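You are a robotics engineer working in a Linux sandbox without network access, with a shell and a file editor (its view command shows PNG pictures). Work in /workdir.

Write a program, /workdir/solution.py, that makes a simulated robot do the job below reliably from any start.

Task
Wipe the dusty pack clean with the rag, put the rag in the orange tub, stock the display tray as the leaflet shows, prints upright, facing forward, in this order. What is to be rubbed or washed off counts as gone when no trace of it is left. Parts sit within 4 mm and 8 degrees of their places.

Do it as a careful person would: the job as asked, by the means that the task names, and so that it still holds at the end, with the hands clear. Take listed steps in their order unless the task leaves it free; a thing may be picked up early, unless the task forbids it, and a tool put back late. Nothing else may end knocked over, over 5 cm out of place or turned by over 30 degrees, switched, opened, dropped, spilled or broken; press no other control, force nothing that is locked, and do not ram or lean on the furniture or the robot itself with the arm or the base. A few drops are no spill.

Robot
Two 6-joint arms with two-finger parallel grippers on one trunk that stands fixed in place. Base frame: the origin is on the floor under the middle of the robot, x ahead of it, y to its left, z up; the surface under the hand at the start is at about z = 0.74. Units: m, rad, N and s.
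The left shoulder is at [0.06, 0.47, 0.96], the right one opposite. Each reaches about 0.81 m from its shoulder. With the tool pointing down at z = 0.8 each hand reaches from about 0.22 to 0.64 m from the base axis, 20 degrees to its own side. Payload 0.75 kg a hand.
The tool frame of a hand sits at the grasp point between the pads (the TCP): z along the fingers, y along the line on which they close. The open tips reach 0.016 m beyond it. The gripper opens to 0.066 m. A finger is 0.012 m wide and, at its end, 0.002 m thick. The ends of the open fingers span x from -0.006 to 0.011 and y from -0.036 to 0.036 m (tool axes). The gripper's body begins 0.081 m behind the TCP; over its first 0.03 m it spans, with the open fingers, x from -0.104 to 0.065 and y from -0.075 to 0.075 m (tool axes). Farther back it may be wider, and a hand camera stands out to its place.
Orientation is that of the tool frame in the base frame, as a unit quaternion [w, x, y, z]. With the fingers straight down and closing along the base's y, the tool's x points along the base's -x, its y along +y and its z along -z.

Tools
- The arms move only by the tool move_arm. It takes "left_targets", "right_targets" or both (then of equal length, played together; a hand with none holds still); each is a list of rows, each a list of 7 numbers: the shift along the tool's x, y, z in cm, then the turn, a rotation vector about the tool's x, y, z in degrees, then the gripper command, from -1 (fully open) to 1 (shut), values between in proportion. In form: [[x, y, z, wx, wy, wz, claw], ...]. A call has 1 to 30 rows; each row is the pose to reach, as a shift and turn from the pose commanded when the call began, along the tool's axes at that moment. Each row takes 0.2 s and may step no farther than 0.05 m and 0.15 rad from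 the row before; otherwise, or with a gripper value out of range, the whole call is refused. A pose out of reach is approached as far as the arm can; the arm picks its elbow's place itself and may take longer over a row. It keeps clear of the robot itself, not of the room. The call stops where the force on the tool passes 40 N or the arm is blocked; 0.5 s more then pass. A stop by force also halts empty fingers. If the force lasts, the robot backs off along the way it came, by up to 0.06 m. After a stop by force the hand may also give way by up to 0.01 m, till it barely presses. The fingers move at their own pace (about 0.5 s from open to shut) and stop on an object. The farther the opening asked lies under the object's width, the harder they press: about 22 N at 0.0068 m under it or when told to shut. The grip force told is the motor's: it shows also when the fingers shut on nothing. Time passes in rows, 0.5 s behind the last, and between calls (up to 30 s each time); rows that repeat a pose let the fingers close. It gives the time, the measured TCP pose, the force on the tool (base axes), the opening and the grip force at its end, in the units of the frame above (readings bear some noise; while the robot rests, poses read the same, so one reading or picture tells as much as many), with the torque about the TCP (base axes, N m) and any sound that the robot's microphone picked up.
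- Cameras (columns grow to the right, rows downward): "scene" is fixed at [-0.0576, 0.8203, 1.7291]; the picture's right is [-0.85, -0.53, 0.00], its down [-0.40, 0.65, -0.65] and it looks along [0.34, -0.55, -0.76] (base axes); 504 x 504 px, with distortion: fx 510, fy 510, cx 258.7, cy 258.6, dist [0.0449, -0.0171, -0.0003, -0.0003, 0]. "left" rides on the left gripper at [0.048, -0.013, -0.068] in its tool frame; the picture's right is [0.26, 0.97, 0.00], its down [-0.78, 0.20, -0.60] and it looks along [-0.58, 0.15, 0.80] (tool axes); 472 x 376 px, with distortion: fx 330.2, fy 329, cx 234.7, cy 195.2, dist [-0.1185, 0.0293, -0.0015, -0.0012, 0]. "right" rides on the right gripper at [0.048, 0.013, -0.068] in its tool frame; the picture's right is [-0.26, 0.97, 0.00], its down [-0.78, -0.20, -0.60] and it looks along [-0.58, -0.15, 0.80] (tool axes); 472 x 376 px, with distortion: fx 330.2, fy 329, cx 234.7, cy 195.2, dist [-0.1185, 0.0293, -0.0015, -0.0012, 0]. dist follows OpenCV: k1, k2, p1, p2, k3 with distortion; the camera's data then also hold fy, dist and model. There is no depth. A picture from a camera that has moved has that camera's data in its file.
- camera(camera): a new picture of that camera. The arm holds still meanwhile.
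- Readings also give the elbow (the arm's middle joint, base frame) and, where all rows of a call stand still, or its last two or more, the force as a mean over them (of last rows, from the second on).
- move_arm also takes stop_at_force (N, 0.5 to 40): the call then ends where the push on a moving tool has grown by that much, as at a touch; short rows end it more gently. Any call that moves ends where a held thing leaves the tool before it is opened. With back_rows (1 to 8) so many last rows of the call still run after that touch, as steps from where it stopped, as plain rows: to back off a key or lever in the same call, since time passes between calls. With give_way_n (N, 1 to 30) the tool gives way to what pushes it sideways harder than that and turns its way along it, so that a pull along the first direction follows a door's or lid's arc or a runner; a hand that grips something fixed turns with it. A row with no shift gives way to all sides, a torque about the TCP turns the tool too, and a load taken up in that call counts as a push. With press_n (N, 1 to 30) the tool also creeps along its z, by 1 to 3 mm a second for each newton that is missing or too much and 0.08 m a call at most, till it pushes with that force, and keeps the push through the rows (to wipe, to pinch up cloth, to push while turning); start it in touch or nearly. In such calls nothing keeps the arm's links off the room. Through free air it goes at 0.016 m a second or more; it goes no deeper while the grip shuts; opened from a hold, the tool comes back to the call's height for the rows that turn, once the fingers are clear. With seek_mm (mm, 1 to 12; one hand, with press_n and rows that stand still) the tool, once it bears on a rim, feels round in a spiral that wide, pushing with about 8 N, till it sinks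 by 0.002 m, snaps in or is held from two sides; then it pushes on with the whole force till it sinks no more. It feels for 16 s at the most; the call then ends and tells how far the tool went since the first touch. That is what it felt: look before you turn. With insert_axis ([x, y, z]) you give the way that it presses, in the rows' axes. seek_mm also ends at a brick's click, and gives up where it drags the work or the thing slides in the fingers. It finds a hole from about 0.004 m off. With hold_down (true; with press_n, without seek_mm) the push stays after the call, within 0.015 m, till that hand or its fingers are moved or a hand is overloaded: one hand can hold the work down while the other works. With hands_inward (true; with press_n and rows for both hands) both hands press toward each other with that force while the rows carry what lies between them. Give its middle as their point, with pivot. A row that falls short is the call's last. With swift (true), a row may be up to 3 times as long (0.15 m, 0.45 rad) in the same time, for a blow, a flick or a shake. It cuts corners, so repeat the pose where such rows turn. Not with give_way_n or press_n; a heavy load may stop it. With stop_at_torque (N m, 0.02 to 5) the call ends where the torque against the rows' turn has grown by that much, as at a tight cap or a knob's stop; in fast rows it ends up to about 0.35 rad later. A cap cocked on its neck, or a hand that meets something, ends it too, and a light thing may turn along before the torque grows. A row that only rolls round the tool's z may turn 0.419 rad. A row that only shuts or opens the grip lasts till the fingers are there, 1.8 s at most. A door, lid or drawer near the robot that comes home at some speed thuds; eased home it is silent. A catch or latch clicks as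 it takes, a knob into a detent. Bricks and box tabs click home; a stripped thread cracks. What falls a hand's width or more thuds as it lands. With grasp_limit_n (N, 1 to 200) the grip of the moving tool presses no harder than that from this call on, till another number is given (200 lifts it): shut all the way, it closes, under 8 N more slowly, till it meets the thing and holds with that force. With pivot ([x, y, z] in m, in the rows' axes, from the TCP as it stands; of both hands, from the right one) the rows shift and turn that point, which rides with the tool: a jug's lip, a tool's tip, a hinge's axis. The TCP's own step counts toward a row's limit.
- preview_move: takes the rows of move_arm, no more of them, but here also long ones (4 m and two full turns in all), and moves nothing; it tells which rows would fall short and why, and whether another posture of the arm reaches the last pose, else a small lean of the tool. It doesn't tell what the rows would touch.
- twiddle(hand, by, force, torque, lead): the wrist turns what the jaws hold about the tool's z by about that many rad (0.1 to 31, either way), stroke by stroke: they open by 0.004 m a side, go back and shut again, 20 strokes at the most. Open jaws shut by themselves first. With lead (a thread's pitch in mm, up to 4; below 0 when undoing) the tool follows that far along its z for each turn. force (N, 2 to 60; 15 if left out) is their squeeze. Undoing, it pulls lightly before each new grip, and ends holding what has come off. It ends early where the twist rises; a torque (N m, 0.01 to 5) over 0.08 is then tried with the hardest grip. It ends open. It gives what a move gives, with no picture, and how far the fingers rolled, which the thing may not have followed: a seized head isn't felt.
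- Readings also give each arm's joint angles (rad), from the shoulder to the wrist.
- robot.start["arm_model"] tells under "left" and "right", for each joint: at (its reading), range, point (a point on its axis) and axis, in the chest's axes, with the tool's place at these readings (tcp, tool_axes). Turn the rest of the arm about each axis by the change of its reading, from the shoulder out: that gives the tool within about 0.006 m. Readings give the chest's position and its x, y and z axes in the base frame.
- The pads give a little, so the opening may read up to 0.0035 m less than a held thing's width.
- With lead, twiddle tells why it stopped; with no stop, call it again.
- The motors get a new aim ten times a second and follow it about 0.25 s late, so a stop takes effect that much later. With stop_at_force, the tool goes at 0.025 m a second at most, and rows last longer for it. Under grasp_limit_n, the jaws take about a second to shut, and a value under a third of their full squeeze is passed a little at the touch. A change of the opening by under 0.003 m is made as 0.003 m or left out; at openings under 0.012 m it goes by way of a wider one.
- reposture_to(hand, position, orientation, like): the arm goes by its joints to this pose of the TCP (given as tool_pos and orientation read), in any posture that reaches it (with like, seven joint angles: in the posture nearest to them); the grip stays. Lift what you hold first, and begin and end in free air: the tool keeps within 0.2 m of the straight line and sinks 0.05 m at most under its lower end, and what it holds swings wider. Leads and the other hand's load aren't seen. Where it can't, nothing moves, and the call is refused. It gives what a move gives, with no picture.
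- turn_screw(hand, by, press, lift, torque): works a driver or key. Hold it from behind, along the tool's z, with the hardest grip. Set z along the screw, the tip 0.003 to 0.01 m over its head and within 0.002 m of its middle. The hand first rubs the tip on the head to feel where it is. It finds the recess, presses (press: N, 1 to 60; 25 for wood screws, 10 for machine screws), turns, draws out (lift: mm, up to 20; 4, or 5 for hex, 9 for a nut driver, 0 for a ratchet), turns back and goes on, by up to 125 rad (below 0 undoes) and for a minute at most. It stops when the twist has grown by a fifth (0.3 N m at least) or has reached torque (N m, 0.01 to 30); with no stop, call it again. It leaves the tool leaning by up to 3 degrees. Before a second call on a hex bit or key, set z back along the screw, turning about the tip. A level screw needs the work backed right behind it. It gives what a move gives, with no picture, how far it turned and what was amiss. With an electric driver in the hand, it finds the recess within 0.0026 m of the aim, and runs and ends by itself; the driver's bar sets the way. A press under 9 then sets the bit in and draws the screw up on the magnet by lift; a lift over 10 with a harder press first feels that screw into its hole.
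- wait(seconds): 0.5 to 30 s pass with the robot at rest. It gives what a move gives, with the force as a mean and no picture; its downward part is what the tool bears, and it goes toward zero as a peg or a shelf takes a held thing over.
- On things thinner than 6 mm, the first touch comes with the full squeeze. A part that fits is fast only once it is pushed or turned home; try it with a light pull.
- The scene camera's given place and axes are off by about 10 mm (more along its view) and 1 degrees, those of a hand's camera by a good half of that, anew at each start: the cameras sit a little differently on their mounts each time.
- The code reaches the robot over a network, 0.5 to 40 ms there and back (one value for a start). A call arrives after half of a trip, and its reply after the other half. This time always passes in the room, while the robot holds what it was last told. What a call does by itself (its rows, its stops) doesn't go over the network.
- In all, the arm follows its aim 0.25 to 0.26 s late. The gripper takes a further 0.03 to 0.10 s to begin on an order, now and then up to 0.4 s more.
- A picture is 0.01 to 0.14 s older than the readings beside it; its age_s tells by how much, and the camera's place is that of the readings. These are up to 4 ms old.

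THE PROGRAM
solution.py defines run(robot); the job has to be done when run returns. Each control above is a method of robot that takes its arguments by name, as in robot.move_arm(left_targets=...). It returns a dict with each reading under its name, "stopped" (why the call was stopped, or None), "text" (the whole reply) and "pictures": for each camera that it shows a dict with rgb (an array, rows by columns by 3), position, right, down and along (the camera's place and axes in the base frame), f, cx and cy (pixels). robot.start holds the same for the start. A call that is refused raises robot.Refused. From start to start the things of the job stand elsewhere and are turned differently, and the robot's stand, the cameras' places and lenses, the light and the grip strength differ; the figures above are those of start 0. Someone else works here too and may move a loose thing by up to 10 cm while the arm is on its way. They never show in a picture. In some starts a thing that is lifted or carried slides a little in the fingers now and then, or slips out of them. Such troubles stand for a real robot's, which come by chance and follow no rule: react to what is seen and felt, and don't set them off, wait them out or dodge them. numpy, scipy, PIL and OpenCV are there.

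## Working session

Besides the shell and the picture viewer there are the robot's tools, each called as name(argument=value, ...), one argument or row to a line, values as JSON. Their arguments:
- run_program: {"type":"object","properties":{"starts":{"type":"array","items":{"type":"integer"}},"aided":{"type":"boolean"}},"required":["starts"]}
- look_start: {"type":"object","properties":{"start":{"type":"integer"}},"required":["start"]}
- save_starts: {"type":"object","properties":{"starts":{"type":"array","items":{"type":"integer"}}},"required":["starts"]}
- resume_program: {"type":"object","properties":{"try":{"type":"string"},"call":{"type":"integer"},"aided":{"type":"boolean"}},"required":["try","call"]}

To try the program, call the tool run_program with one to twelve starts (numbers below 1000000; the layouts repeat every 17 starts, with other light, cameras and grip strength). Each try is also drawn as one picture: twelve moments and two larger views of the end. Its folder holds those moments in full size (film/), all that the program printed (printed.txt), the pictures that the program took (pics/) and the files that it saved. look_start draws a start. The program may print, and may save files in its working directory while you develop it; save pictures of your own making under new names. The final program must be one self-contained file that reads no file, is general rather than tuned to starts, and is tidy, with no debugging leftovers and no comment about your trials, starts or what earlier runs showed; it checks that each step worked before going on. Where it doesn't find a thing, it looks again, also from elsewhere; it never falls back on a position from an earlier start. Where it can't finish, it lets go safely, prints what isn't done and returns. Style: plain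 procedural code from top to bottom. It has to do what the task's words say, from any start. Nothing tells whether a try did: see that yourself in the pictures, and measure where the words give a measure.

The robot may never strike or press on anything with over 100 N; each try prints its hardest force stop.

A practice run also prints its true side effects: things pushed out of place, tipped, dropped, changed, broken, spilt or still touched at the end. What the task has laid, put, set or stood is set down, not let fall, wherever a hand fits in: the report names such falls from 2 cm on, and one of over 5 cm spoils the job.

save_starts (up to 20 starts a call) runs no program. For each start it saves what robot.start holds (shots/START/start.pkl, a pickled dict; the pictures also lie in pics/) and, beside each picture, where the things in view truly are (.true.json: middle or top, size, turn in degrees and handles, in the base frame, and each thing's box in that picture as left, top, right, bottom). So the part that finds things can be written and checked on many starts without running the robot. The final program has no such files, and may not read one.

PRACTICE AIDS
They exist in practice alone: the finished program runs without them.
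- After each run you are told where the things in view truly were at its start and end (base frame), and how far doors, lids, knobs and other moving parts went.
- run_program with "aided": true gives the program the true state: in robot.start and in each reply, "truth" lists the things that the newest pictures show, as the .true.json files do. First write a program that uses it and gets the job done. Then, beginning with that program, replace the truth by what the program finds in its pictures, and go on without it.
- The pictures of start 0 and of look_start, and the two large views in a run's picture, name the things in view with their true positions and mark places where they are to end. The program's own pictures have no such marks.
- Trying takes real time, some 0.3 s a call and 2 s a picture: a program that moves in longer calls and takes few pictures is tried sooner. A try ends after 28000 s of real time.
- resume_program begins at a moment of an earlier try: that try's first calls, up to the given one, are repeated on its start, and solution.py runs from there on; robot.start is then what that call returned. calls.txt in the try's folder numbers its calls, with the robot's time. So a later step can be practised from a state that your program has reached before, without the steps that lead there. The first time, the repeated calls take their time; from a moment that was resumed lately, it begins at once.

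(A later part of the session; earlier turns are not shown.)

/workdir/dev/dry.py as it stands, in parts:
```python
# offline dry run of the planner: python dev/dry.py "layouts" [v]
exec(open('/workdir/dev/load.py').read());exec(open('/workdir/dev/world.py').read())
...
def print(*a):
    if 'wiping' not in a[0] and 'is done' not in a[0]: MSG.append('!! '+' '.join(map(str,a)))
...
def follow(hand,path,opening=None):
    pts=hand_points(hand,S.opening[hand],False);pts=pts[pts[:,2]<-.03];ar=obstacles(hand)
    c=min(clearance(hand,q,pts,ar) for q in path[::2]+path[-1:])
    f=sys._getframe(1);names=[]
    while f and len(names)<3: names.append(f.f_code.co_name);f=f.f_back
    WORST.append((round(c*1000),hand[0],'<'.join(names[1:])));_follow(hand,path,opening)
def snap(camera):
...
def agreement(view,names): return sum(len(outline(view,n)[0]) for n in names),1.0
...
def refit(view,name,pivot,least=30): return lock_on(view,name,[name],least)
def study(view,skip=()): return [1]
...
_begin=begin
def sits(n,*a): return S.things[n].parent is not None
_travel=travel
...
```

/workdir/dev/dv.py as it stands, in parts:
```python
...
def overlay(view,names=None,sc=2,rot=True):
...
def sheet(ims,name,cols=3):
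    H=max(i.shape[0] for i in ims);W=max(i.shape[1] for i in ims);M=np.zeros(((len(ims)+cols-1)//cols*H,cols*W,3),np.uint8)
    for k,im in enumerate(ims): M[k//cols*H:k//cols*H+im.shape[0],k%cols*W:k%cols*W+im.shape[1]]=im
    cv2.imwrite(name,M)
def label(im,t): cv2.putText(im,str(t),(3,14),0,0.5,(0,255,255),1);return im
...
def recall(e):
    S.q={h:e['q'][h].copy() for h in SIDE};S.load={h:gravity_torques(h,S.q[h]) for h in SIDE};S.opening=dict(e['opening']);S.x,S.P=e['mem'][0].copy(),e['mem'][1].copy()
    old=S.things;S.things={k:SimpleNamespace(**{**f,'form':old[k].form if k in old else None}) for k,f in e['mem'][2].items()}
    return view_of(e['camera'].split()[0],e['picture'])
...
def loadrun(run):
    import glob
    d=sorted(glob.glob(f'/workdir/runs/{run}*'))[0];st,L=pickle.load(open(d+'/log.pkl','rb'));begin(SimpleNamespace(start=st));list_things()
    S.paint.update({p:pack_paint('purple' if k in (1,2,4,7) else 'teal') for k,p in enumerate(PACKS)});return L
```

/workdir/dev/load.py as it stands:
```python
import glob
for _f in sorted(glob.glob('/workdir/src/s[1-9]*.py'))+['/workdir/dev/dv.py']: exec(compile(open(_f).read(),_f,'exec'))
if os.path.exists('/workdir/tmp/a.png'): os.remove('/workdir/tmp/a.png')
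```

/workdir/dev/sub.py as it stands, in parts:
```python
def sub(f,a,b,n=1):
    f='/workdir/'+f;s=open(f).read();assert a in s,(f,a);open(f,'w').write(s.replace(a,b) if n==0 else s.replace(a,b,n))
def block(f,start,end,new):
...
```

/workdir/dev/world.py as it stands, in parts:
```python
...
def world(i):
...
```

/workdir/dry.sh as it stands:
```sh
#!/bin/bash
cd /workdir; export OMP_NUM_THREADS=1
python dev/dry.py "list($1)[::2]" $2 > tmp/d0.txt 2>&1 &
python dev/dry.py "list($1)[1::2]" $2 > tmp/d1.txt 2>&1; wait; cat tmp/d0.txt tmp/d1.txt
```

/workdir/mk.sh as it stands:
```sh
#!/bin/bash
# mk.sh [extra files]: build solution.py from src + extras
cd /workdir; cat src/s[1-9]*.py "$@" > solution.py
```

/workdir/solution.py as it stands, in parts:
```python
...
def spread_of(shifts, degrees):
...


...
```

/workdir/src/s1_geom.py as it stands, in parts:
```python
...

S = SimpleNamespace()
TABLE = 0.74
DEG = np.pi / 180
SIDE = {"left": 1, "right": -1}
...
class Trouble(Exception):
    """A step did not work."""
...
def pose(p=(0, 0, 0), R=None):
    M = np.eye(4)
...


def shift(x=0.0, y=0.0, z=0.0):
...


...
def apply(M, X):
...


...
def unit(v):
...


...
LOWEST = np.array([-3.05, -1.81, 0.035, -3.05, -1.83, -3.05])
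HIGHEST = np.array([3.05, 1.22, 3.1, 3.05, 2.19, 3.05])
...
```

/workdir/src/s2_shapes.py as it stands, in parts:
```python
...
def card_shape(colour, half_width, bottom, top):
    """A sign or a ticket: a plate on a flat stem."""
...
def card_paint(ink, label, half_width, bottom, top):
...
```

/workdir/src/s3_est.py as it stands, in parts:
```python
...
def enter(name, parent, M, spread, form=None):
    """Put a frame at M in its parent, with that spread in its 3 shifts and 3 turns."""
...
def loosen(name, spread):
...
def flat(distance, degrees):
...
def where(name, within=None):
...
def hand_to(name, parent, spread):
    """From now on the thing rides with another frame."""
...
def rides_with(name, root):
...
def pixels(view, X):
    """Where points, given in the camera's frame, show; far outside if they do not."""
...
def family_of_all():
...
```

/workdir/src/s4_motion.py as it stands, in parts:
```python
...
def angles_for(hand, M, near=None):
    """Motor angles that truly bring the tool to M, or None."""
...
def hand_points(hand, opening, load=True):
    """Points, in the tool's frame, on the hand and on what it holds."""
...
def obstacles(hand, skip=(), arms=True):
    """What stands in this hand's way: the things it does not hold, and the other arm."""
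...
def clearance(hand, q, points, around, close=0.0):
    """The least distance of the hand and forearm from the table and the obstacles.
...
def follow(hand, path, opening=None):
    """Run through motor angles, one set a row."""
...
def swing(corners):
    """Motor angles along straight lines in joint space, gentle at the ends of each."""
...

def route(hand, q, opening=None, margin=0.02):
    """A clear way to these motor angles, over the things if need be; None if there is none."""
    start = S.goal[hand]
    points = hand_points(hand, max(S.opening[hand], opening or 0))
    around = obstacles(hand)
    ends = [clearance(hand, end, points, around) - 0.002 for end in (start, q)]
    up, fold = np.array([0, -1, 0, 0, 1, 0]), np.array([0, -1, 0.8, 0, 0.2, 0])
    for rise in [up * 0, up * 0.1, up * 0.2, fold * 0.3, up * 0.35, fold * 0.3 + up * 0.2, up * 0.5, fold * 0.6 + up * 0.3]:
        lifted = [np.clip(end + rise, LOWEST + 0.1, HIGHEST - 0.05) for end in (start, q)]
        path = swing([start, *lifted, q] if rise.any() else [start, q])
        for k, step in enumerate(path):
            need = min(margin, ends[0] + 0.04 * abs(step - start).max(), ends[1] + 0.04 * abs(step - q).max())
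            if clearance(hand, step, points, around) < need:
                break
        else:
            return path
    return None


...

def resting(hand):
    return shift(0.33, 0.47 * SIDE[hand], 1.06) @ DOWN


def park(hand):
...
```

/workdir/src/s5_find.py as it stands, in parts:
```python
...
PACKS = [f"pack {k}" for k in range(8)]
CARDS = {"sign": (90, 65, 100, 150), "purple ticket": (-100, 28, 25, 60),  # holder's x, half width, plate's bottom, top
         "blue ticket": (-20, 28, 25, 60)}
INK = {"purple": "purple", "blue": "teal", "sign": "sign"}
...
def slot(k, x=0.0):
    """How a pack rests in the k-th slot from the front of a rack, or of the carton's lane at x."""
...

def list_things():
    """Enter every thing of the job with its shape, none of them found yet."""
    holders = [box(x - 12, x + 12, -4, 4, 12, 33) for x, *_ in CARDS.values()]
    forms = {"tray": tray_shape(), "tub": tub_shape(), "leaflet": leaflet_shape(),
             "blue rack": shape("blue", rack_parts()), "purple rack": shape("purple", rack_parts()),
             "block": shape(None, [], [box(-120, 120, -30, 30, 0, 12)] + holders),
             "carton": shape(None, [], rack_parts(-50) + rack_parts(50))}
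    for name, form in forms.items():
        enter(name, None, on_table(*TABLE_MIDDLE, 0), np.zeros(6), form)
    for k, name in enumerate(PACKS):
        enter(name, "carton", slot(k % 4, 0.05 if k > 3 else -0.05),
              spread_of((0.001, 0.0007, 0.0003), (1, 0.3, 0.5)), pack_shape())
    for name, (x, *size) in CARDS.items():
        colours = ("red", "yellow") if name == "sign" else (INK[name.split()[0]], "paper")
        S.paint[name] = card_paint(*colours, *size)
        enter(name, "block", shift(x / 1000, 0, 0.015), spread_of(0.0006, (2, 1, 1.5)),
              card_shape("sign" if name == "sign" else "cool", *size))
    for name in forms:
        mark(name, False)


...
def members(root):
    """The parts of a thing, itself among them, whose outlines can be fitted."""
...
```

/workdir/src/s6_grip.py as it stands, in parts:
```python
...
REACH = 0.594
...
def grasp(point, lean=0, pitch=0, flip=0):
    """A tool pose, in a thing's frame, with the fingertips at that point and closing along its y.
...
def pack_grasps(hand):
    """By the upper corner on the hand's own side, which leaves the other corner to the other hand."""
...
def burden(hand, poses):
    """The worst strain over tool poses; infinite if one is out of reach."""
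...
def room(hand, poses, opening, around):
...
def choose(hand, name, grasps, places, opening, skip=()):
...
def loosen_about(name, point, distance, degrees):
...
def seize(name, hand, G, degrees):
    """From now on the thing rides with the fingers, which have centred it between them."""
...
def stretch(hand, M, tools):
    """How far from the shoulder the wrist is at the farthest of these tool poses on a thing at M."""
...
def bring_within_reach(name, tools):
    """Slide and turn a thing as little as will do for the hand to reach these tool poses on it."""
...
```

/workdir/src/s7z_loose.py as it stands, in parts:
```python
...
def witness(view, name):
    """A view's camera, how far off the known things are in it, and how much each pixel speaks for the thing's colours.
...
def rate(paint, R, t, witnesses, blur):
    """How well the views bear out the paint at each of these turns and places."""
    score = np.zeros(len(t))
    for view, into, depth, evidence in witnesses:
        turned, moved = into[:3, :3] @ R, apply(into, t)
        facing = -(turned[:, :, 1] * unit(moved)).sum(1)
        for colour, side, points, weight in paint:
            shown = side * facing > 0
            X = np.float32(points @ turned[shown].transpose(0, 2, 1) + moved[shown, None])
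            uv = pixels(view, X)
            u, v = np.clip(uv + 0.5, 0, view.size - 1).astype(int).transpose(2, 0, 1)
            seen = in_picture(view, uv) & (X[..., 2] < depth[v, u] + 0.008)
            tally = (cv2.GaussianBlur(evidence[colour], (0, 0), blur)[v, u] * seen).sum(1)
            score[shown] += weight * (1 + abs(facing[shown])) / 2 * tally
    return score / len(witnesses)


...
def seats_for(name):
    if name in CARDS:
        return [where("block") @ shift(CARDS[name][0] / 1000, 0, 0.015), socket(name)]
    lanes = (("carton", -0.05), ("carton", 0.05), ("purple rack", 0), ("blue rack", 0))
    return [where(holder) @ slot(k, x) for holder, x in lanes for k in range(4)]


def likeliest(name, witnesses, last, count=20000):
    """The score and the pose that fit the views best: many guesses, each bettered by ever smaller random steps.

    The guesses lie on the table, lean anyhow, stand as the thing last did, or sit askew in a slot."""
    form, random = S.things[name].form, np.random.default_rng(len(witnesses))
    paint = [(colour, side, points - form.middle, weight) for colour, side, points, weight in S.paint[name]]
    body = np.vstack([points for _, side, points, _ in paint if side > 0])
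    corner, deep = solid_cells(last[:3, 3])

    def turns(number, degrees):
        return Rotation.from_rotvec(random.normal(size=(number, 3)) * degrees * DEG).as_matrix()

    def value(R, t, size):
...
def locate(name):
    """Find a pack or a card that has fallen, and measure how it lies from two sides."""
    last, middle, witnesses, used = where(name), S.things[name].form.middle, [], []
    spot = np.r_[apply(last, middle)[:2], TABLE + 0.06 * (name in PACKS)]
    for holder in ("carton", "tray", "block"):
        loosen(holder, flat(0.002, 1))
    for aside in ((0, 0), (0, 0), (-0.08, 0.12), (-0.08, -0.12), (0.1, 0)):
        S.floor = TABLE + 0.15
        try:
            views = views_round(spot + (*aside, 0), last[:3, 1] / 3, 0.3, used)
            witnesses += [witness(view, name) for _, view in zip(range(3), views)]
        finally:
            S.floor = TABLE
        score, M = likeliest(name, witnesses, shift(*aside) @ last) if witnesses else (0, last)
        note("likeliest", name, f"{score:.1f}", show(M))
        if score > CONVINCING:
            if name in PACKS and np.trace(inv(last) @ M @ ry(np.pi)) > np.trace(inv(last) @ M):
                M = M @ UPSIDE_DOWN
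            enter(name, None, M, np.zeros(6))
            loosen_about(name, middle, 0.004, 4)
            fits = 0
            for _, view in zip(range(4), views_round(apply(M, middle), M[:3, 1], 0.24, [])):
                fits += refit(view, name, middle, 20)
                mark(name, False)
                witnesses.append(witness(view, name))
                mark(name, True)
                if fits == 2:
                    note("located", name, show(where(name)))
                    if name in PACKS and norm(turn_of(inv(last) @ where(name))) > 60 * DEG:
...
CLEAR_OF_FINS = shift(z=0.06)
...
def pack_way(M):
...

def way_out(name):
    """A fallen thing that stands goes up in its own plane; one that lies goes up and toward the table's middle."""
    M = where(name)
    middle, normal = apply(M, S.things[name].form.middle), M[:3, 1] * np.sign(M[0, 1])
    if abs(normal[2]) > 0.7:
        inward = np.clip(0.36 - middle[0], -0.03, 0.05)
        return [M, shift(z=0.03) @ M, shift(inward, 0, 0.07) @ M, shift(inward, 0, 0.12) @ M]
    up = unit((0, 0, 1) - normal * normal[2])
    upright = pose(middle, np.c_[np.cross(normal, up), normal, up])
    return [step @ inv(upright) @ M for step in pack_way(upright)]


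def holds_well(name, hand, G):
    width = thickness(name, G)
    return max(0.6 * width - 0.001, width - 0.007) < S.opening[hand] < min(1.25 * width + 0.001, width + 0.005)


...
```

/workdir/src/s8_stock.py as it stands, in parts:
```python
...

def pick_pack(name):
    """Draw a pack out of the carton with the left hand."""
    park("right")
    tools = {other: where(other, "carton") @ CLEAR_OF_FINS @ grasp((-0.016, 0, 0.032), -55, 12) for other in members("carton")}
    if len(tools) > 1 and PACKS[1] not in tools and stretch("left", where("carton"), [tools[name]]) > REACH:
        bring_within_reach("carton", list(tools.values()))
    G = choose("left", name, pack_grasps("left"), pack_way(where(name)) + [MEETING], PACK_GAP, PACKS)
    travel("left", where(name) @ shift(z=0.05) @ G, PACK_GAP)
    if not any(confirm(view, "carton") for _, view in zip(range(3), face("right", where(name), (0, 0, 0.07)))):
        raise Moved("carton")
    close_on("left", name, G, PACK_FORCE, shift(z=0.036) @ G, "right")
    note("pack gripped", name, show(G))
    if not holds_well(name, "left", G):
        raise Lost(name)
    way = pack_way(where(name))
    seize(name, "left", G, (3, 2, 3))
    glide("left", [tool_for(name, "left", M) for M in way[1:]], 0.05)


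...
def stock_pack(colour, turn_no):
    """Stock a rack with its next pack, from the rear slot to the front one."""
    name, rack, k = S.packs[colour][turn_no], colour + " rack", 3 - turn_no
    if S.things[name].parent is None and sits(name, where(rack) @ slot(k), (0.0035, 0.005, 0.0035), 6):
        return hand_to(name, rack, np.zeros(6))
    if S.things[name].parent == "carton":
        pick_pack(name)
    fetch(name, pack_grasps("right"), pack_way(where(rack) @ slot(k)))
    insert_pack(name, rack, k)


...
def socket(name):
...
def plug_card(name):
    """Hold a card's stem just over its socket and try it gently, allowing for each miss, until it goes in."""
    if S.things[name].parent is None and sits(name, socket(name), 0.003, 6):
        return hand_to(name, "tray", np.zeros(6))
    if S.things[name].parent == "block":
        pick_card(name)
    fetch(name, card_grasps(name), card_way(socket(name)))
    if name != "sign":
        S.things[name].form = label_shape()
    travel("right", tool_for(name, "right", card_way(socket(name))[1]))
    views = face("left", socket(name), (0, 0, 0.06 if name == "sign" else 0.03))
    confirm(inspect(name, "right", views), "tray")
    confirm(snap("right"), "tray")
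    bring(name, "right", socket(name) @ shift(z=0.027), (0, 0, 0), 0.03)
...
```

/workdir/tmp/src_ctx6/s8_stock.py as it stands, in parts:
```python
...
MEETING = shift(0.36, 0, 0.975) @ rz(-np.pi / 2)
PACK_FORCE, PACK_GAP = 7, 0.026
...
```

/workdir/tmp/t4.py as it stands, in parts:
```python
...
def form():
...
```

```bash
cd /workdir && cat > tmp/ed1.py <<'E'
exec(open('/workdir/dev/sub.py').read())
block('src/s4_motion.py','def route(hand','def resting(hand)','''def route(hand, q, opening=None, margin=0.02, detours=0):
    """A clear way to these motor angles: straight, over the things, or by one of so many random detours."""
    start = S.goal[hand]
    points = hand_points(hand, max(S.opening[hand], opening or 0))
    around = obstacles(hand)
    ends = [clearance(hand, end, points, around) - 0.002 for end in (start, q)]
    up, fold = np.array([0, -1, 0, 0, 1, 0]), np.array([0, -1, 0.8, 0, 0.2, 0])
    rises = [up * 0, up * 0.1, up * 0.2, fold * 0.3, up * 0.35, fold * 0.3 + up * 0.2, up * 0.5, fold * 0.6 + up * 0.3]
    swerves = RANDOM.normal(size=(detours, 2, 6)) * np.linspace(0.1, 0.5, detours)[:, None, None] + fold * 0.15
    for rise in rises + list(swerves):
        lifted = np.clip(np.array([start, q]) + rise, LOWEST + (0.1, 0.1, 0.45, 0.1, 2, 0.1), HIGHEST - 0.1)
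        path = swing([start, *lifted, q] if rise.any() else [start, q])
        for step in path:
            need = min(margin, ends[0] + 0.04 * abs(step - start).max(), ends[1] + 0.04 * abs(step - q).max())
            if clearance(hand, step, points, around) < need:
                break
        else:
            return path
    return None


def travel(hand, M, opening=None):
    q = angles_for(hand, M)
    for margin, detours in ((0.02, 0), (0.012, 0), (0.015, 150), (0.005, 150)) if q is not None else ():
        path = route(hand, q, opening, margin, detours)
        if path:
            return follow(hand, path, opening)
    raise Trouble(f"no clear way for the {hand} arm")


''')
sub('src/s1_geom.py','S = SimpleNamespace()\n','S = SimpleNamespace()\nRANDOM = np.random.default_rng(0)\n')
sub('src/s7z_loose.py','form, random = S.things[name].form, np.random.default_rng(len(witnesses))','form = S.things[name].form')
s=open('src/s7z_loose.py').read()
import re
s=re.sub(r'\brandom\.(normal|choice|random)\(',r'RANDOM.\1(',s)
open('src/s7z_loose.py','w').write(s)
E
python tmp/ed1.py; cat dev/sub.py; grep -n "RANDOM" src/*.py | head -20; time DROP=1 timeout 570 ./dry.sh "[0,1,5,7,4,11,15,16]" | grep -v " ok " | cut -c1-170
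```

```text
def sub(f,a,b,n=1):
    f='/workdir/'+f;s=open(f).read();assert a in s,(f,a);open(f,'w').write(s.replace(a,b) if n==0 else s.replace(a,b,n))
def block(f,start,end,new):
    f='/workdir/'+f;s=open(f).read();a=s.index(start);b=s.index(end,a+1) if end else len(s);open(f,'w').write(s[:a]+new+s[b:])
src/s1_geom.py:22:RANDOM = np.random.default_rng(0)
src/s4_motion.py:218:    swerves = RANDOM.normal(size=(detours, 2, 6)) * np.linspace(0.1, 0.5, detours)[:, None, None] + fold * 0.15
src/s7z_loose.py:87:        return Rotation.from_rotvec(RANDOM.normal(size=(number, 3)) * degrees * DEG).as_matrix()
src/s7z_loose.py:94:    seats = RANDOM.choice([seat for seat in seats_for(name) if norm((seat - last)[:2, 3]) < 0.15] + [last], count)
src/s7z_loose.py:95:    sides = RANDOM.choice([rx(side * np.pi / 2)[:3, :3] for side in (-1, 1)], count)
src/s7z_loose.py:98:                   seats[:, :3, :3] @ turns(count, (6, 0, 4)) @ turns(count, RANDOM.random((count, 1)) ** 2 * (0, 150, 0))])
src/s7z_loose.py:99:    t = apply(last, form.middle) + RANDOM.normal(size=(4 * count, 3)) * np.repeat([0.08, 0.05, 0.02, 0], count)[:, None]
src/s7z_loose.py:100:    t[:, 2] = TABLE + RANDOM.random(4 * count) * np.repeat([0.025, 0.13, 0.13, 0], count)
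src/s7z_loose.py:101:    inside = form.middle + RANDOM.normal(size=(count, 3)) * (0.02, 0.003, 0.015) * RANDOM.random((count, 1))
src/s7z_loose.py:107:        step = size * RANDOM.random((len(t), 1)) * (np.arange(len(t)) % tries > 0)[:, None]
src/s7z_loose.py:108:        R, t = R @ turns(len(t), 22 * step), t + RANDOM.normal(size=t.shape) * 0.018 * step
== 0 sim 1113s cpu 27 worst [(2, 'l', 'close_on<take'), (3, 'l', 'close_on<take'), (6, 'r', 'insert_pack<stock_pack')]
== 5 sim 1302s cpu 43 worst [(-9, 'r', 'slide<put_back'), (5, 'r', 'insert_pack<stock_pack'), (7, 'r', 'insert_pack<stock_pack')]
   slide tray 0.009 [ 115.6  -66.5   49.6  120.4 -120.4  -13.7] [ -4.2 -29.7   0.    0.    0.  -36. ]
   slide tray 0.009 [   0.8 -101.7   49.9 -165.7   -2.5   21.8] [-14.1  26.5   0.    0.    0.   36. ]
== 4 sim 1242s cpu 37 worst [(1, 'l', 'hand_over<hand_over'), (2, 'l', 'close_on<take'), (5, 'r', 'insert_pack<stock_pack')]
== 15 sim 1040s cpu 24 worst [(2, 'l', 'close_on<take'), (5, 'r', 'insert_pack<stock_pack'), (6, 'r', 'insert_pack<stock_pack')]
   slide tray 0.009 [  -3.5 -101.6   49.6 -167.    -0.    -0. ] [-19.6 -20.3   0.    0.    0.  -18. ]
   drop pack 7 [-103.1  308.3 -168.   -15.5   -1.5   -0.8]
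   !! stock_pack ('purple', 3) no hand has room to take the pack 7 []
== 1 sim 1124s cpu 27 worst [(2, 'l', 'close_on<take'), (3, 'l', 'close_on<take'), (5, 'r', 'close_on<take')]
== 7 sim 1040s cpu 24 worst [(6, 'l', 'close_on<take'), (6, 'r', 'insert_pack<stock_pack'), (8, 'l', 'close_on<take')]
   drop pack 7 [-135.9  314.9 -151.1  -15.2    6.9   -6.8]
   !! stock_pack ('purple', 3) no hand has room to take the pack 7 []
   drop pack 3 [-239.8  323.3 -160.1  -12.9 -150.1   18.5]
   !! stock_pack ('blue', 2) no hand has room to take the pack 3 []
== 11 sim 1284s cpu 36 worst [(-9, 'r', 'slide<put_back'), (5, 'r', 'insert_pack<stock_pack'), (7, 'l', 'close_on<take')]
   slide tray 0.009 [ 115.6  -66.5   49.6  120.4 -120.4  -13.7] [-20. -50.   0.   0.   0. -33.]
   rack turned [-74.5 -23.4   0.    0.    0.    0. ]
   drop pack 5 [-222.   252.3 -132.7  -26.8  -24.8 -173.8]
   !! stock_pack ('blue', 0) the pack 5 does not come to lie right in the hand ['r', 'l', 'r', 'l', 'r']
   drop pack 0 [-334.4  202.5 -146.6   -4.7 -116.4   18.9]
   !! stock_pack ('blue', 3) the pack 0 does not come to lie right in the hand ['r', 'l', 'r', 'l', 'r']
   slide tray 0.009 [   5.  -101.5   49.2 -161.7   -4.9   43.3] [-10.5  52.8   0.    0.    0.   33. ]
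== 16 sim 1071s cpu 28 worst [(-8, 'r', 'slide<put_back'), (1, 'l', 'hand_over<hand_over'), (5, 'r', 'insert_pack<stock_pack')]
   slide tray 0.009 [ 115.6    3.5   49.6  120.4 -120.4  -13.7] [ -0. -30.   0.   0.   0. -27.]
   drop pack 7 [-197.3  323.9 -153.9  -15.8   10.     2.5]
   !! stock_pack ('purple', 3) no hand has room to take the pack 7 []
   slide tray 0.009 [   0.8 -101.7   49.9 -165.7   -2.5   21.8] [-13.6  26.7   0.    0.    0.   27. ]
real	2m10.162s
user	4m4.293s
sys	0m0.159s
```

```bash
cd /workdir && cat > tmp/ed1.py <<'E'
exec(open('/workdir/dev/sub.py').read())
block('src/s7z_loose.py','def way_out(name)','def holds_well','''def upright(name):
    """The pose that a standing pack or card would have in the same plane, with its top up and its front to the robot."""
    M = where(name)
    normal = M[:3, 1] * np.sign(M[0, 1])
    up = unit((0, 0, 1) - normal * normal[2])
    return pose(apply(M, S.things[name].form.middle), np.c_[np.cross(normal, up), normal, up])


def way_out(name):
    """A fallen thing that stands goes up in its own plane; one that lies goes up and toward the table's middle."""
    M = where(name)
    if abs(M[2, 1]) > 0.7:
        inward = np.clip(0.36 - apply(M, S.things[name].form.middle)[0], -0.03, 0.05)
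        return [M, shift(z=0.03) @ M, shift(inward, 0, 0.07) @ M, shift(inward, 0, 0.12) @ M]
    return [step @ inv(upright(name)) @ M for step in pack_way(upright(name))]


''')
block('src/s8_stock.py','def pick_pack(name)','    G = choose("left", name, pack_grasps','''def draw_carton_near(name):
    """Bring the packs within the left hand's reach, once it needs to be and the fins to pull by are free."""
    tools = {other: inv(where("carton")) @ upright(other) @ CLEAR_OF_FINS @ grasp((-0.016, 0, 0.032), -55, 12)
             for other in members("carton")}
    if len(tools) > 1 and PACKS[1] not in tools and stretch("left", where("carton"), [tools[name]]) > REACH:
        bring_within_reach("carton", list(tools.values()))


def pick_pack(name):
    """Draw a pack out of its slot in the carton with the left hand."""
''')
sub('src/s8_stock.py','''    if S.things[name].parent == "carton":
        pick_pack(name)
''','''    if S.things[name].parent is None and (abs(where(name, "carton")[:2, 3]) < (0.1, 0.085)).all():
        hand_to(name, "carton", np.zeros(6))
    if S.things[name].parent == "carton":
        park("right")
        draw_carton_near(name)
        if name not in S.tumbled and any(sits(name, seat, 0.007, 9) for seat in seats_for(name)[:8]):
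            pick_pack(name)
''')
sub('dev/dry.py',"def sits(n,*a): return S.things[n].parent is not None","_sits=sits\ndef sits(n,*a): return _sits(n,*a) if S.things[n].parent=='carton' else S.things[n].parent is not None")
E
python tmp/ed1.py; time DROP=1 timeout 570 ./dry.sh "[7,15,16,11]" | grep -v " ok " | cut -c1-170
```

```text
== 7 sim 1166s cpu 32 worst [(-9, 'l', 'slide<bring_within_reach'), (-9, 'l', 'slide<put_back'), (-5, 'l', 'slide<bring_within_reach')]
   drop pack 2 [-252.3  288.4 -160.2  -14.1   22.9   -8.9]
   drop pack 7 [-194.4  368.5 -126.5  -14.    -7.8   36.2]
   slide carton 0.009 [-66.3 -50.9  54.1  -1.6 144.9  -5.1] [-14.1 -14.1   0.    0.    0.  -51. ]
== 16 sim 1177s cpu 31 worst [(-8, 'l', 'slide<bring_within_reach'), (-8, 'l', 'slide<put_back'), (-8, 'r', 'slide<put_back')]
   slide tray 0.009 [ 115.6    3.5   49.6  120.4 -120.4  -13.7] [ -0. -30.   0.   0.   0. -27.]
   drop pack 2 [-300.5  284.2 -140.8  -16.1   25.5    0.4]
   slide carton 0.009 [-66.3 -50.9  54.1  -1.6 144.9  -5.1] [ -0.   0.   0.   0.   0. -24.]
   slide tray 0.009 [   0.8 -101.7   49.9 -165.7   -2.5   21.8] [-13.6  26.7   0.    0.    0.   27. ]
== 15 sim 1205s cpu 32 worst [(-8, 'l', 'slide<put_back'), (-5, 'l', 'slide<bring_within_reach'), (2, 'l', 'close_on<take')]
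   slide tray 0.009 [  -3.5 -101.6   49.6 -167.    -0.    -0. ] [-19.6 -20.3   0.    0.    0.  -18. ]
   drop pack 2 [-211.5  276.4 -160.2  -15.1   22.2   -4. ]
   drop pack 7 [-184.   371.5 -126.5  -13.9   -8.    38.2]
   slide carton 0.009 [-66.3 -50.9  54.1  -1.6 144.9  -5.1] [ -1.5 -42.4   0.    0.    0.  -48. ]
== 11 sim 1210s cpu 32 worst [(-9, 'l', 'slide<bring_within_reach'), (-9, 'r', 'slide<put_back'), (-8, 'l', 'slide<put_back')]
   slide tray 0.009 [ 115.6  -66.5   49.6  120.4 -120.4  -13.7] [-20. -50.   0.   0.   0. -33.]
   rack turned [-74.5 -23.4   0.    0.    0.    0. ]
   drop pack 2 [-335.8  276.2 -140.8  -16.3   25.3    1.3]
   slide carton 0.009 [-66.3 -50.9  54.1  -1.6 144.9  -5.1] [-22.3   0.9   0.    0.    0.  -24. ]
   slide tray 0.009 [   5.  -101.5   49.2 -161.7   -4.9   43.3] [-10.5  52.8   0.    0.    0.   33. ]
real	1m4.410s
user	2m7.697s
sys	0m0.152s
```

```bash
cd /workdir && cat > tmp/loct.py <<'E'
exec(open('/workdir/dev/load.py').read())
import glob
what=sys.argv[1].split(',');ims=[]
for d in sorted(glob.glob('runs/022_*')):
    if len(sys.argv)>2 and d[-4:] not in sys.argv[2]: continue
    L=loadrun(d[5:]);cases={}
    for i,e in enumerate(L):
        if e.get('fallen') and any(w in e['fallen'] for w in what): cases.setdefault(e['fallen'],[]).append(i)
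    earlier=[]
    for name,ids in cases.items():
        W=[];t0=time.time()
        def load(i):
            v=recall(L[i])
            for n,M in earlier: enter(n,None,M,np.zeros(6))
            loosen('carton',flat(.002,1));study(v);return v
        for i in ids[1:4]:
            v=load(i);W.append(witness(v,name))
        last=where(name);sc,M=likeliest(name,W,last)
        T=[t for i in ids for t in L[min(i+1,len(L)-1)]['reply'].get('truth',[]) if ('pack' in t['name'] and 'salted' not in t['name'] if 'pack' in name else all(w in t['name'] for w in name.split()))]
        c=apply(M,S.things[name].form.middle);t=min(T,key=lambda t:norm(c-t['centre'])) if T else None
        tilt=np.arccos(-M[2,1] if 'pack' in name else M[2,2])/DEG
        if name in CARDS: S.things[name].form=card_shape(INK[name.split()[0]],*CARDS[name][1:])
        fit=[]
        for i in ids[1:3]:
            v=load(i);mid=S.things[name].form.middle;enter(name,None,M,np.zeros(6));loosen_about(name,mid,.004,4);ok=refit(v,name,mid,20);fit.append((int(ok),*np.round(agreement(v,[name]),2).tolist()))
            im=overlay(v,[name],1,False);A=where(name,v.camera)
            u=np.clip(pixels(v,apply(A,mid)).astype(int),100,v.size-100)
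            ims.append(label(im[u[1]-100:u[1]+100,u[0]-100:u[0]+100][::-1,::-1].copy(),f"{d[-4:]} {i} {name[:6]}"))
        print(d[-4:],ids[1],name,len(W),f'score {sc:.1f} t{time.time()-t0:.0f}',((c-t['centre'])*1000).round() if t else None,f"tilt {tilt:.0f}",t and t['tilt'],fit,flush=True)
        earlier.append((name,M))
sheet(ims,'tmp/a.png',8)
E
OMP_NUM_THREADS=1 timeout 550 python tmp/loct.py ticket,sign
```

```text
3002 26 sign 3 score 35.6 t9 [14. 14. -4.] tilt 97 97 [(1, 175.0, 0.93), (1, 144.0, 0.99)]
3002 32 purple ticket 3 score 51.5 t9 [ 9. 17. -1.] tilt 91 90 [(1, 80.0, 1.0), (1, 68.0, 1.0)]
3002 38 blue ticket 3 score 16.1 t9 [14. 13. 27.] tilt 102 1 [(1, 80.0, 0.72), (1, 78.0, 0.81)]
3004 26 sign 3 score 29.2 t9 [15. -1. -2.] tilt 118 116 [(1, 127.0, 1.0), (1, 121.0, 1.0)]
3004 33 purple ticket 3 score 41.8 t9 [13. -2. -0.] tilt 89 90 [(1, 79.0, 0.97), (1, 67.0, 0.97)]
3010 32 sign 3 score 20.6 t9 [ 5. -2. -3.] tilt 100 101 [(1, 109.0, 1.0), (1, 119.0, 1.0)]
3010 38 purple ticket 3 score 44.4 t10 [ 7. -1. -3.] tilt 90 90 [(1, 79.0, 1.0), (1, 79.0, 1.0)]
3010 44 blue ticket 3 score 13.6 t9 [12. -2. 13.] tilt 133 0 [(1, 67.0, 0.81), (1, 76.0, 0.72)]
3012 26 sign 3 score 30.4 t8 [10.  1. -0.] tilt 92 90 [(1, 140.0, 0.99), (1, 119.0, 0.96)]
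3012 32 purple ticket 3 score 22.3 t9 [ 7.  3. 25.] tilt 153 0 [(1, 83.0, 1.0), (1, 67.0, 0.69)]
3012 38 blue ticket 3 score 34.0 t9 [ 7.  4. -1.] tilt 91 90 [(1, 79.0, 0.94), (1, 79.0, 0.84)]
```

View /workdir/tmp/a.png

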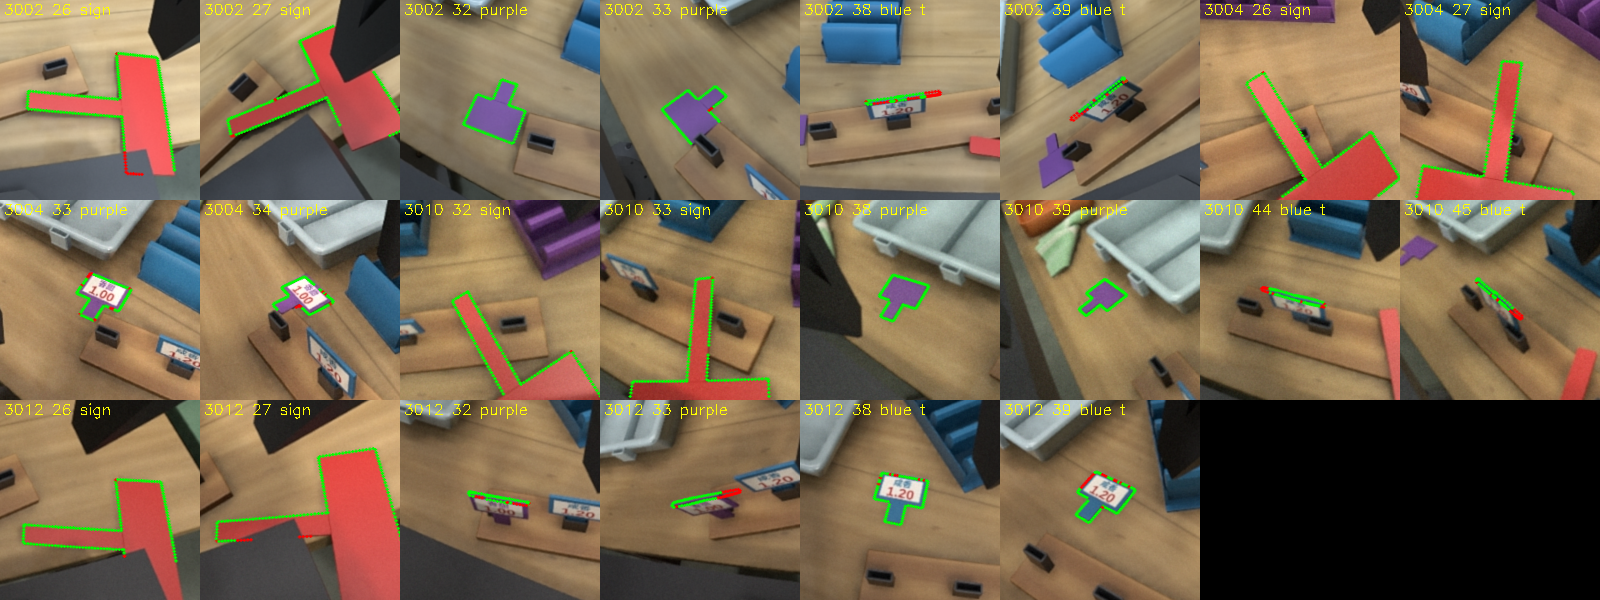

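```bash
cd /workdir && cat > tmp/ed1.py <<'E'
exec(open('/workdir/dev/sub.py').read())
sub('src/s7z_loose.py','weight * (1 + abs(facing[shown])) / 2 * tally','weight * np.minimum(2 * abs(facing[shown]), (1 + abs(facing[shown])) / 2) * tally')
E
python tmp/ed1.py; (OMP_NUM_THREADS=1 timeout 550 python tmp/loct.py pack 3001,3002,3004,3005 > tmp/d0.txt &  OMP_NUM_THREADS=1 timeout 550 python tmp/loct.py ticket > tmp/d1.txt; wait); cat tmp/d1.txt tmp/d0.txt
```

```text
3002 32 purple ticket 3 score 51.5 t10 [ 9. 17. -1.] tilt 93 90 [(1, 80.0, 1.0), (1, 68.0, 1.0)]
3002 38 blue ticket 3 score 13.7 t9 [14. 17. -2.] tilt 3 1 [(1, 61.0, 0.67), (0, 59.0, 0.34)]
3004 33 purple ticket 3 score 41.8 t10 [13. -2. -0.] tilt 89 90 [(1, 79.0, 0.97), (1, 67.0, 0.97)]
3010 38 purple ticket 3 score 44.4 t10 [ 7. -1. -3.] tilt 90 90 [(1, 79.0, 1.0), (1, 79.0, 1.0)]
3010 44 blue ticket 3 score 12.2 t10 [ 7. -4. -4.] tilt 3 0 [(1, 62.0, 0.68), (0, 61.0, 0.34)]
3012 32 purple ticket 3 score 21.1 t10 [9. 4. 0.] tilt 3 0 [(1, 71.0, 0.83), (1, 66.0, 0.65)]
3012 38 blue ticket 3 score 34.0 t10 [ 6.  4. -0.] tilt 91 90 [(1, 79.0, 0.97), (1, 79.0, 0.84)]
3001 55 pack 4 3 score 21.8 t9 [-4.  2. -3.] tilt 68 68 [(1, 108.0, 0.92), (1, 100.0, 0.89)]
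3001 64 pack 2 3 score 6.2 t9 [-4.  2. -5.] tilt 92 93 [(1, 96.0, 0.74), (1, 98.0, 0.89)]
3001 70 pack 7 3 score 7.7 t9 [ 13.  -3. -22.] tilt 152 133 [(0, 17.0, 0.06), (0, 12.0, 0.0)]
3002 54 pack 4 3 score 6.9 t9 [-3. 33. -1.] tilt 72 73 [(1, 54.0, 0.7), (1, 58.0, 0.95)]
3002 60 pack 7 3 score 15.8 t8 [ 2. 23. -3.] tilt 64 63 [(1, 100.0, 0.83), (1, 105.0, 0.91)]
3004 47 pack 4 3 score 22.7 t9 [16. -2. -4.] tilt 166 167 [(0, 76.0, 0.58), (1, 79.0, 0.66)]
3004 56 pack 2 3 score 18.4 t9 [10.  2. -3.] tilt 65 64 [(1, 73.0, 0.9), (1, 71.0, 0.99)]
3004 62 pack 7 3 score 14.4 t9 [13.  9.  0.] tilt 149 144 [(1, 82.0, 0.7), (0, 74.0, 0.51)]
3005 47 pack 4 3 score 33.3 t9 [ 1.  5. -2.] tilt 3 0 [(1, 126.0, 0.89), (1, 130.0, 0.84)]
3005 56 pack 2 3 score 13.9 t9 [ 2.  6. -4.] tilt 63 66 [(1, 69.0, 0.86), (1, 60.0, 0.9)]
```

```bash
cd /workdir && cat > tmp/ed1.py <<'E'
exec(open('/workdir/dev/sub.py').read())
block('src/s5_find.py','    for name, (x, *size) in CARDS.items():\n        colours','    for name in forms:\n        mark','''    for name, (_, *size) in CARDS.items():
        S.paint[name] = card_paint(*(("red", "yellow") if name == "sign" else (INK[name.split()[0]], "paper")), *size)
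        enter_in_block(name)
''')
sub('src/s5_find.py','def list_things():','''def holder(name):
    return shift(CARDS[name][0] / 1000, 0, 0.015)


def enter_in_block(name):
    enter(name, "block", holder(name), spread_of(0.0006, (2, 1, 1.5)))
    S.things[name].form = card_shape("sign" if name == "sign" else "cool", *CARDS[name][1:])


def list_things():''')
sub('src/s7z_loose.py','where("block") @ shift(CARDS[name][0] / 1000, 0, 0.015), socket(name)]','where("block") @ holder(name), socket(name)]')
sub('src/s7z_loose.py','''            loosen_about(name, middle, 0.004, 4)
''','''            for seat in seats_for(name):
                if name in CARDS and sits(name, seat, 0.005, 10):
                    return enter(name, None, seat, spread_of(0.001, 2))
            loosen_about(name, middle, 0.004, 4)
''')
sub('src/s8_stock.py','''    if S.things[name].parent == "block":
''','''    if S.things[name].parent is None and sits(name, where("block") @ holder(name), 0.003, 6):
        enter_in_block(name)
    if S.things[name].parent == "block":
''')
sub('src/s7z_loose.py','''    return [where(holder) @ slot(k, x) for holder, x in lanes for k in range(4)]''','''    return [where(rack) @ slot(k, x) for rack, x in lanes for k in range(4)]''')
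sub('src/s7z_loose.py','''    for holder in ("carton", "tray", "block"):
        loosen(holder, flat(0.002, 1))''','''    for light in ("carton", "tray", "block"):
        loosen(light, flat(0.002, 1))''')
E
python tmp/ed1.py; grep -n "holder" src/*.py | cut -c1-150; ./dry.sh "[0,7]" | cut -c1-150; ./mk.sh dev/dv.py dev/hook.py dev/full.py; python -c "import ast;ast.parse(open('solution.py').read())"
```

```text
src/s5_find.py:15:CARDS = {"sign": (90, 65, 100, 150), "purple ticket": (-100, 28, 25, 60),  # holder's x, half width, plate's bottom, top
src/s5_find.py:29:def holder(name):
src/s5_find.py:34:    enter(name, "block", holder(name), spread_of(0.0006, (2, 1, 1.5)))
src/s5_find.py:40:    holders = [box(x - 12, x + 12, -4, 4, 12, 33) for x, *_ in CARDS.values()]
src/s5_find.py:43:             "block": shape(None, [], [box(-120, 120, -30, 30, 0, 12)] + holders),
src/s7z_loose.py:72:        return [where("block") @ holder(name), socket(name)]
src/s8_stock.py:214:    if S.things[name].parent is None and sits(name, where("block") @ holder(name), 0.003, 6):
== 0 sim 905s cpu 20 worst [(-9, 'l', 'close_on<pick_pack'), (-8, 'l', 'pick_pack<stock_pack'), (1, 'l', 'close_on<pick_pack')]
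== 7 sim 1006s cpu 24 worst [(-9, 'l', 'slide<bring_within_reach'), (-9, 'l', 'slide<put_back'), (-4, 'l', 'close_on<pick_pack')]
   slide carton 0.009 [-66.3 -50.9  54.1  -1.6 144.9  -5.1] [-2.1 19.9  0.   0.   0.  42. ]
   slide carton 0.009 [-66.3 -50.9  54.1  -1.6 144.9  -5.1] [-11.8 -16.2   0.    0.    0.  -42. ]
```

```bash
cd /workdir && cat > tmp/ed1.py <<'E'
exec(open('/workdir/dev/sub.py').read())
sub('dev/dry.py',"    WORST.append((round(c*1000),hand[0],'<'.join(names[1:])));","""    if c<0:
        who=[(n,round(1000*min(clearance(hand,q,pts,([(inv(where(n)),S.things[n].form)],None)) for q in path[::2]+path[-1:]))) for n in family_of_all() if not rides_with(n,hand)]
        names.append(str([w for w in who if w[1]<0]))
    WORST.append((round(c*1000),hand[0],'<'.join(names[1:])));""")
E
python tmp/ed1.py; ./dry.sh "[0,7]" v | grep -E "==|gripped" | cut -c1-330
```

```text
== 0 sim 905s cpu 21 worst [(-9, 'l', "close_on<pick_pack<[('pack 3', -9)]"), (-8, 'l', "pick_pack<stock_pack<[('pack 3', -8)]"), (1, 'l', 'close_on<pick_pack')]
   pack gripped pack 4 [-22.3   0.   47.1   0.  145.    0. ]
   pack gripped pack 1 [-22.3   0.   47.1   0.  145.    0. ]
   pack gripped pack 2 [-22.3   0.   47.1   0.  145.    0. ]
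   pack gripped pack 7 [-27.1  -1.7  43.9   4.5 124.8   8.7]
   pack gripped pack 5 [-22.3   0.   47.1   0.  145.    0. ]
   pack gripped pack 6 [-22.3  -2.1  47.    3.2 144.7  10.1]
   pack gripped pack 3 [ -28.    -1.5   43.  -164.4    3.6  -51.8]
   pack gripped pack 0 [-22.3   0.   47.1   0.  145.    0. ]
== 7 sim 1006s cpu 24 worst [(-9, 'l', "slide<bring_within_reach<[('pack 0', -9)]"), (-9, 'l', "slide<put_back<[('pack 0', -9)]"), (-4, 'l', "close_on<pick_pack<[('pack 3', -4)]")]
   pack gripped pack 4 [ -29.8   -2.3   40.5 -153.3    8.4  -63.5]
   pack gripped pack 1 [ -28.    -4.2   42.3 -151.4    9.3  -47.7]
   pack gripped pack 2 [-22.3   0.   47.1   0.  145.    0. ]
   pack gripped pack 7 [ -31.1   -0.9   38.2 -153.3    5.6  -79.8]
   pack gripped pack 5 [-29.8  -0.   40.8 166.3   0.   68.9]
   pack gripped pack 6 [-27.1   0.   44.    0.  125.    0. ]
   pack gripped pack 3 [-22.3  -2.1  47.    3.2 144.7  10.1]
   pack gripped pack 0 [ -28.    -2.9   42.7 -157.9    6.6  -49.8]
```

```bash
cd /workdir && cat > tmp/ed1.py <<'E'
exec(open('/workdir/dev/sub.py').read())
sub('src/s8_stock.py','''    G = choose("left", name, pack_grasps("left"), pack_way(where(name)) + [MEETING], PACK_GAP, PACKS)
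''','''    way, around = pack_way(where(name)), obstacles("left", [name], False)
    grasps = [(cost + burden("left", [way[0] @ G]), G) for cost, G in pack_grasps("left")]
    grasps = [(cost + 400 * max(0.006 - room("left", [way[0] @ G], PACK_GAP, around), 0), G) for cost, G in grasps if cost < np.inf]
    G = choose("left", name, grasps, way + [MEETING], PACK_GAP, PACKS)
''')
sub('src/s8_stock.py','''    way = pack_way(where(name))
    seize(name, "left", G, (3, 2, 3))''','''    way = pack_way(where(name))
    seize(name, "left", G, (3, 2, 3))''')
E
python tmp/ed1.py; sed -i 's/grasps = \[(cost + burden("left", \[way\[0\] @ G\]), G) for cost, G in pack_grasps("left")\]/grasps = [(cost, G) for cost, G in pack_grasps("left") if burden("left", [way[0] @ G]) < np.inf]/; s/, G) for cost, G in grasps if cost < np.inf\]$/, G) for cost, G in grasps]/' src/s8_stock.py; ./dry.sh "range(17)" | cut -c1-250
```

```text
== 0 sim 908s cpu 21 worst [(-2, 'l', "close_on<pick_pack<[('pack 1', -2)]"), (0, 'l', 'pick_pack<stock_pack<[]'), (1, 'l', 'close_on<pick_pack')]
== 2 sim 894s cpu 21 worst [(-2, 'l', "close_on<pick_pack<[('pack 1', -2)]"), (-2, 'l', "close_on<pick_pack<[('pack 3', -2)]"), (0, 'l', 'pick_pack<stock_pack<[]')]
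== 4 sim 964s cpu 24 worst [(-9, 'l', "slide<put_back<[('pack 0', -9)]"), (-5, 'l', "slide<bring_within_reach<[('pack 0', -5)]"), (-2, 'l', "close_on<pick_pack<[('pack 1', -2)]")]
   slide carton 0.009 [-66.3 -50.9  54.1  -1.6 144.9  -5.1] [-30.9   6.8   0.    0.    0.   21. ]
   slide carton 0.009 [-66.3 -50.9  54.1  -1.6 144.9  -5.1] [ 26.4 -17.4   0.    0.    0.  -21. ]
== 6 sim 897s cpu 22 worst [(-2, 'l', "close_on<pick_pack<[('pack 1', -2)]"), (0, 'l', 'pick_pack<stock_pack'), (1, 'l', 'close_on<pick_pack')]
== 8 sim 927s cpu 24 worst [(-8, 'l', "slide<bring_within_reach<[('pack 0', -8)]"), (-2, 'l', "close_on<pick_pack<[('pack 1', -2)]"), (0, 'l', 'pick_pack<stock_pack')]
   slide carton 0.009 [-66.3 -50.9  54.1  -1.6 144.9  -5.1] [ -0.7 -10.    0.    0.    0.    9. ]
== 10 sim 890s cpu 23 worst [(-2, 'l', "close_on<pick_pack<[('pack 1', -2)]"), (0, 'l', 'pick_pack<stock_pack<[]'), (1, 'l', 'close_on<pick_pack')]
== 12 sim 903s cpu 23 worst [(-2, 'l', "close_on<pick_pack<[('pack 1', -2)]"), (0, 'l', 'pick_pack<stock_pack'), (1, 'l', 'close_on<pick_pack')]
== 14 sim 890s cpu 22 worst [(-2, 'l', "close_on<pick_pack<[('pack 1', -2)]"), (0, 'l', 'pick_pack<stock_pack'), (1, 'l', 'close_on<pick_pack')]
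== 16 sim 1036s cpu 25 worst [(-8, 'l', "slide<bring_within_reach<[('pack 0', -8)]"), (-8, 'l', "slide<put_back<[('pack 0', -8)]"), (-8, 'r', "slide<put_back<[('pack 0', -8)]")]
   slide tray 0.009 [ 115.6    3.5   49.6  120.4 -120.4  -13.7] [ -0. -30.   0.   0.   0. -27.]
   slide carton 0.009 [-66.3 -50.9  54.1  -1.6 144.9  -5.1] [-0.  0.  0.  0.  0. 24.]
   slide carton 0.009 [-66.3 -50.9  54.1  -1.6 144.9  -5.1] [ -0.   0.   0.   0.   0. -24.]
   slide tray 0.009 [   0.8 -101.7   49.9 -165.7   -2.5   21.8] [-13.6  26.7   0.    0.    0.   27. ]
== 1 sim 918s cpu 21 worst [(-2, 'l', "close_on<pick_pack<[('pack 1', -2)]"), (-2, 'l', "close_on<pick_pack<[('pack 3', -2)]"), (0, 'l', 'pick_pack<stock_pack')]
== 3 sim 917s cpu 22 worst [(-2, 'l', "close_on<pick_pack<[('pack 1', -2)]"), (0, 'l', 'pick_pack<stock_pack'), (5, 'l', 'close_on<pick_pack')]
== 5 sim 1043s cpu 26 worst [(-9, 'l', "slide<bring_within_reach<[('pack 0', -9)]"), (-9, 'l', "slide<put_back<[('pack 0', -9)]"), (-9, 'r', "slide<put_back<[('pack 0', -9)]")]
   slide tray 0.009 [ 115.6  -66.5   49.6  120.4 -120.4  -13.7] [ -4.2 -29.7   0.    0.    0.  -36. ]
   slide carton 0.009 [-66.3 -50.9  54.1  -1.6 144.9  -5.1] [ 0. 10.  0.  0.  0. 27.]
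   slide carton 0.009 [-66.3 -50.9  54.1  -1.6 144.9  -5.1] [ -4.5  -8.9   0.    0.    0.  -27. ]
   slide tray 0.009 [   0.8 -101.7   49.9 -165.7   -2.5   21.8] [-14.1  26.5   0.    0.    0.   36. ]
== 7 sim 1001s cpu 25 worst [(-9, 'l', "slide<bring_within_reach<[('pack 0', -9)]"), (-9, 'l', "slide<put_back<[('pack 0', -9)]"), (-2, 'l', "close_on<pick_pack<[('pack 3', -2)]")]
   slide carton 0.009 [-66.3 -50.9  54.1  -1.6 144.9  -5.1] [-2.1 19.9  0.   0.   0.  42. ]
   slide carton 0.009 [-66.3 -50.9  54.1  -1.6 144.9  -5.1] [-11.8 -16.2   0.    0.    0.  -42. ]
== 9 sim 1010s cpu 24 worst [(-2, 'l', "close_on<pick_pack<[('pack 1', -2)]"), (0, 'l', 'pick_pack<stock_pack<[]'), (5, 'l', 'close_on<pick_pack')]
== 11 sim 1075s cpu 27 worst [(-9, 'l', "slide<bring_within_reach<[('pack 0', -9)]"), (-9, 'r', "slide<put_back<[('pack 0', -9), ('pack 3', -9)]"), (-8, 'l', "slide<put_back<[('pack 0', -8)]")]
   slide tray 0.009 [ 115.6  -66.5   49.6  120.4 -120.4  -13.7] [-20. -50.   0.   0.   0. -33.]
   rack turned [-74.5 -23.4   0.    0.    0.    0. ]
   slide carton 0.009 [-66.3 -50.9  54.1  -1.6 144.9  -5.1] [20.8  8.2  0.   0.   0.  24. ]
   slide carton 0.009 [-66.3 -50.9  54.1  -1.6 144.9  -5.1] [-22.3   0.9   0.    0.    0.  -24. ]
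   slide tray 0.009 [   5.  -101.5   49.2 -161.7   -4.9   43.3] [-10.5  52.8   0.    0.    0.   33. ]
== 13 sim 944s cpu 25 worst [(-7, 'l', "slide<bring_within_reach<[('pack 0', -7)]"), (-2, 'l', "close_on<pick_pack<[('pack 1', -2)]"), (0, 'l', 'pick_pack<stock_pack')]
   slide carton 0.009 [-66.3 -50.9  54.1  -1.6 144.9  -5.1] [ -9.5 -10.5   0.    0.    0.   12. ]
== 15 sim 1038s cpu 25 worst [(-9, 'l', "slide<put_back<[('pack 0', -9)]"), (-5, 'l', "slide<bring_within_reach<[('pack 0', -5)]"), (-2, 'l', "close_on<pick_pack<[('pack 3', -2)]")]
   slide tray 0.009 [  -3.5 -101.6   49.6 -167.    -0.    -0. ] [-19.6 -20.3   0.    0.    0.  -18. ]
   slide carton 0.009 [-66.3 -50.9  54.1  -1.6 144.9  -5.1] [-30.5  29.5   0.    0.    0.   39. ]
   slide carton 0.009 [-66.3 -50.9  54.1  -1.6 144.9  -5.1] [  5.2 -42.1   0.    0.    0.  -39. ]
```

```bash
cd /workdir && ./mk.sh dev/dv.py dev/hook.py dev/full.py; python -c "import ast;ast.parse(open('solution.py').read())"
```

```text
(no output)
```

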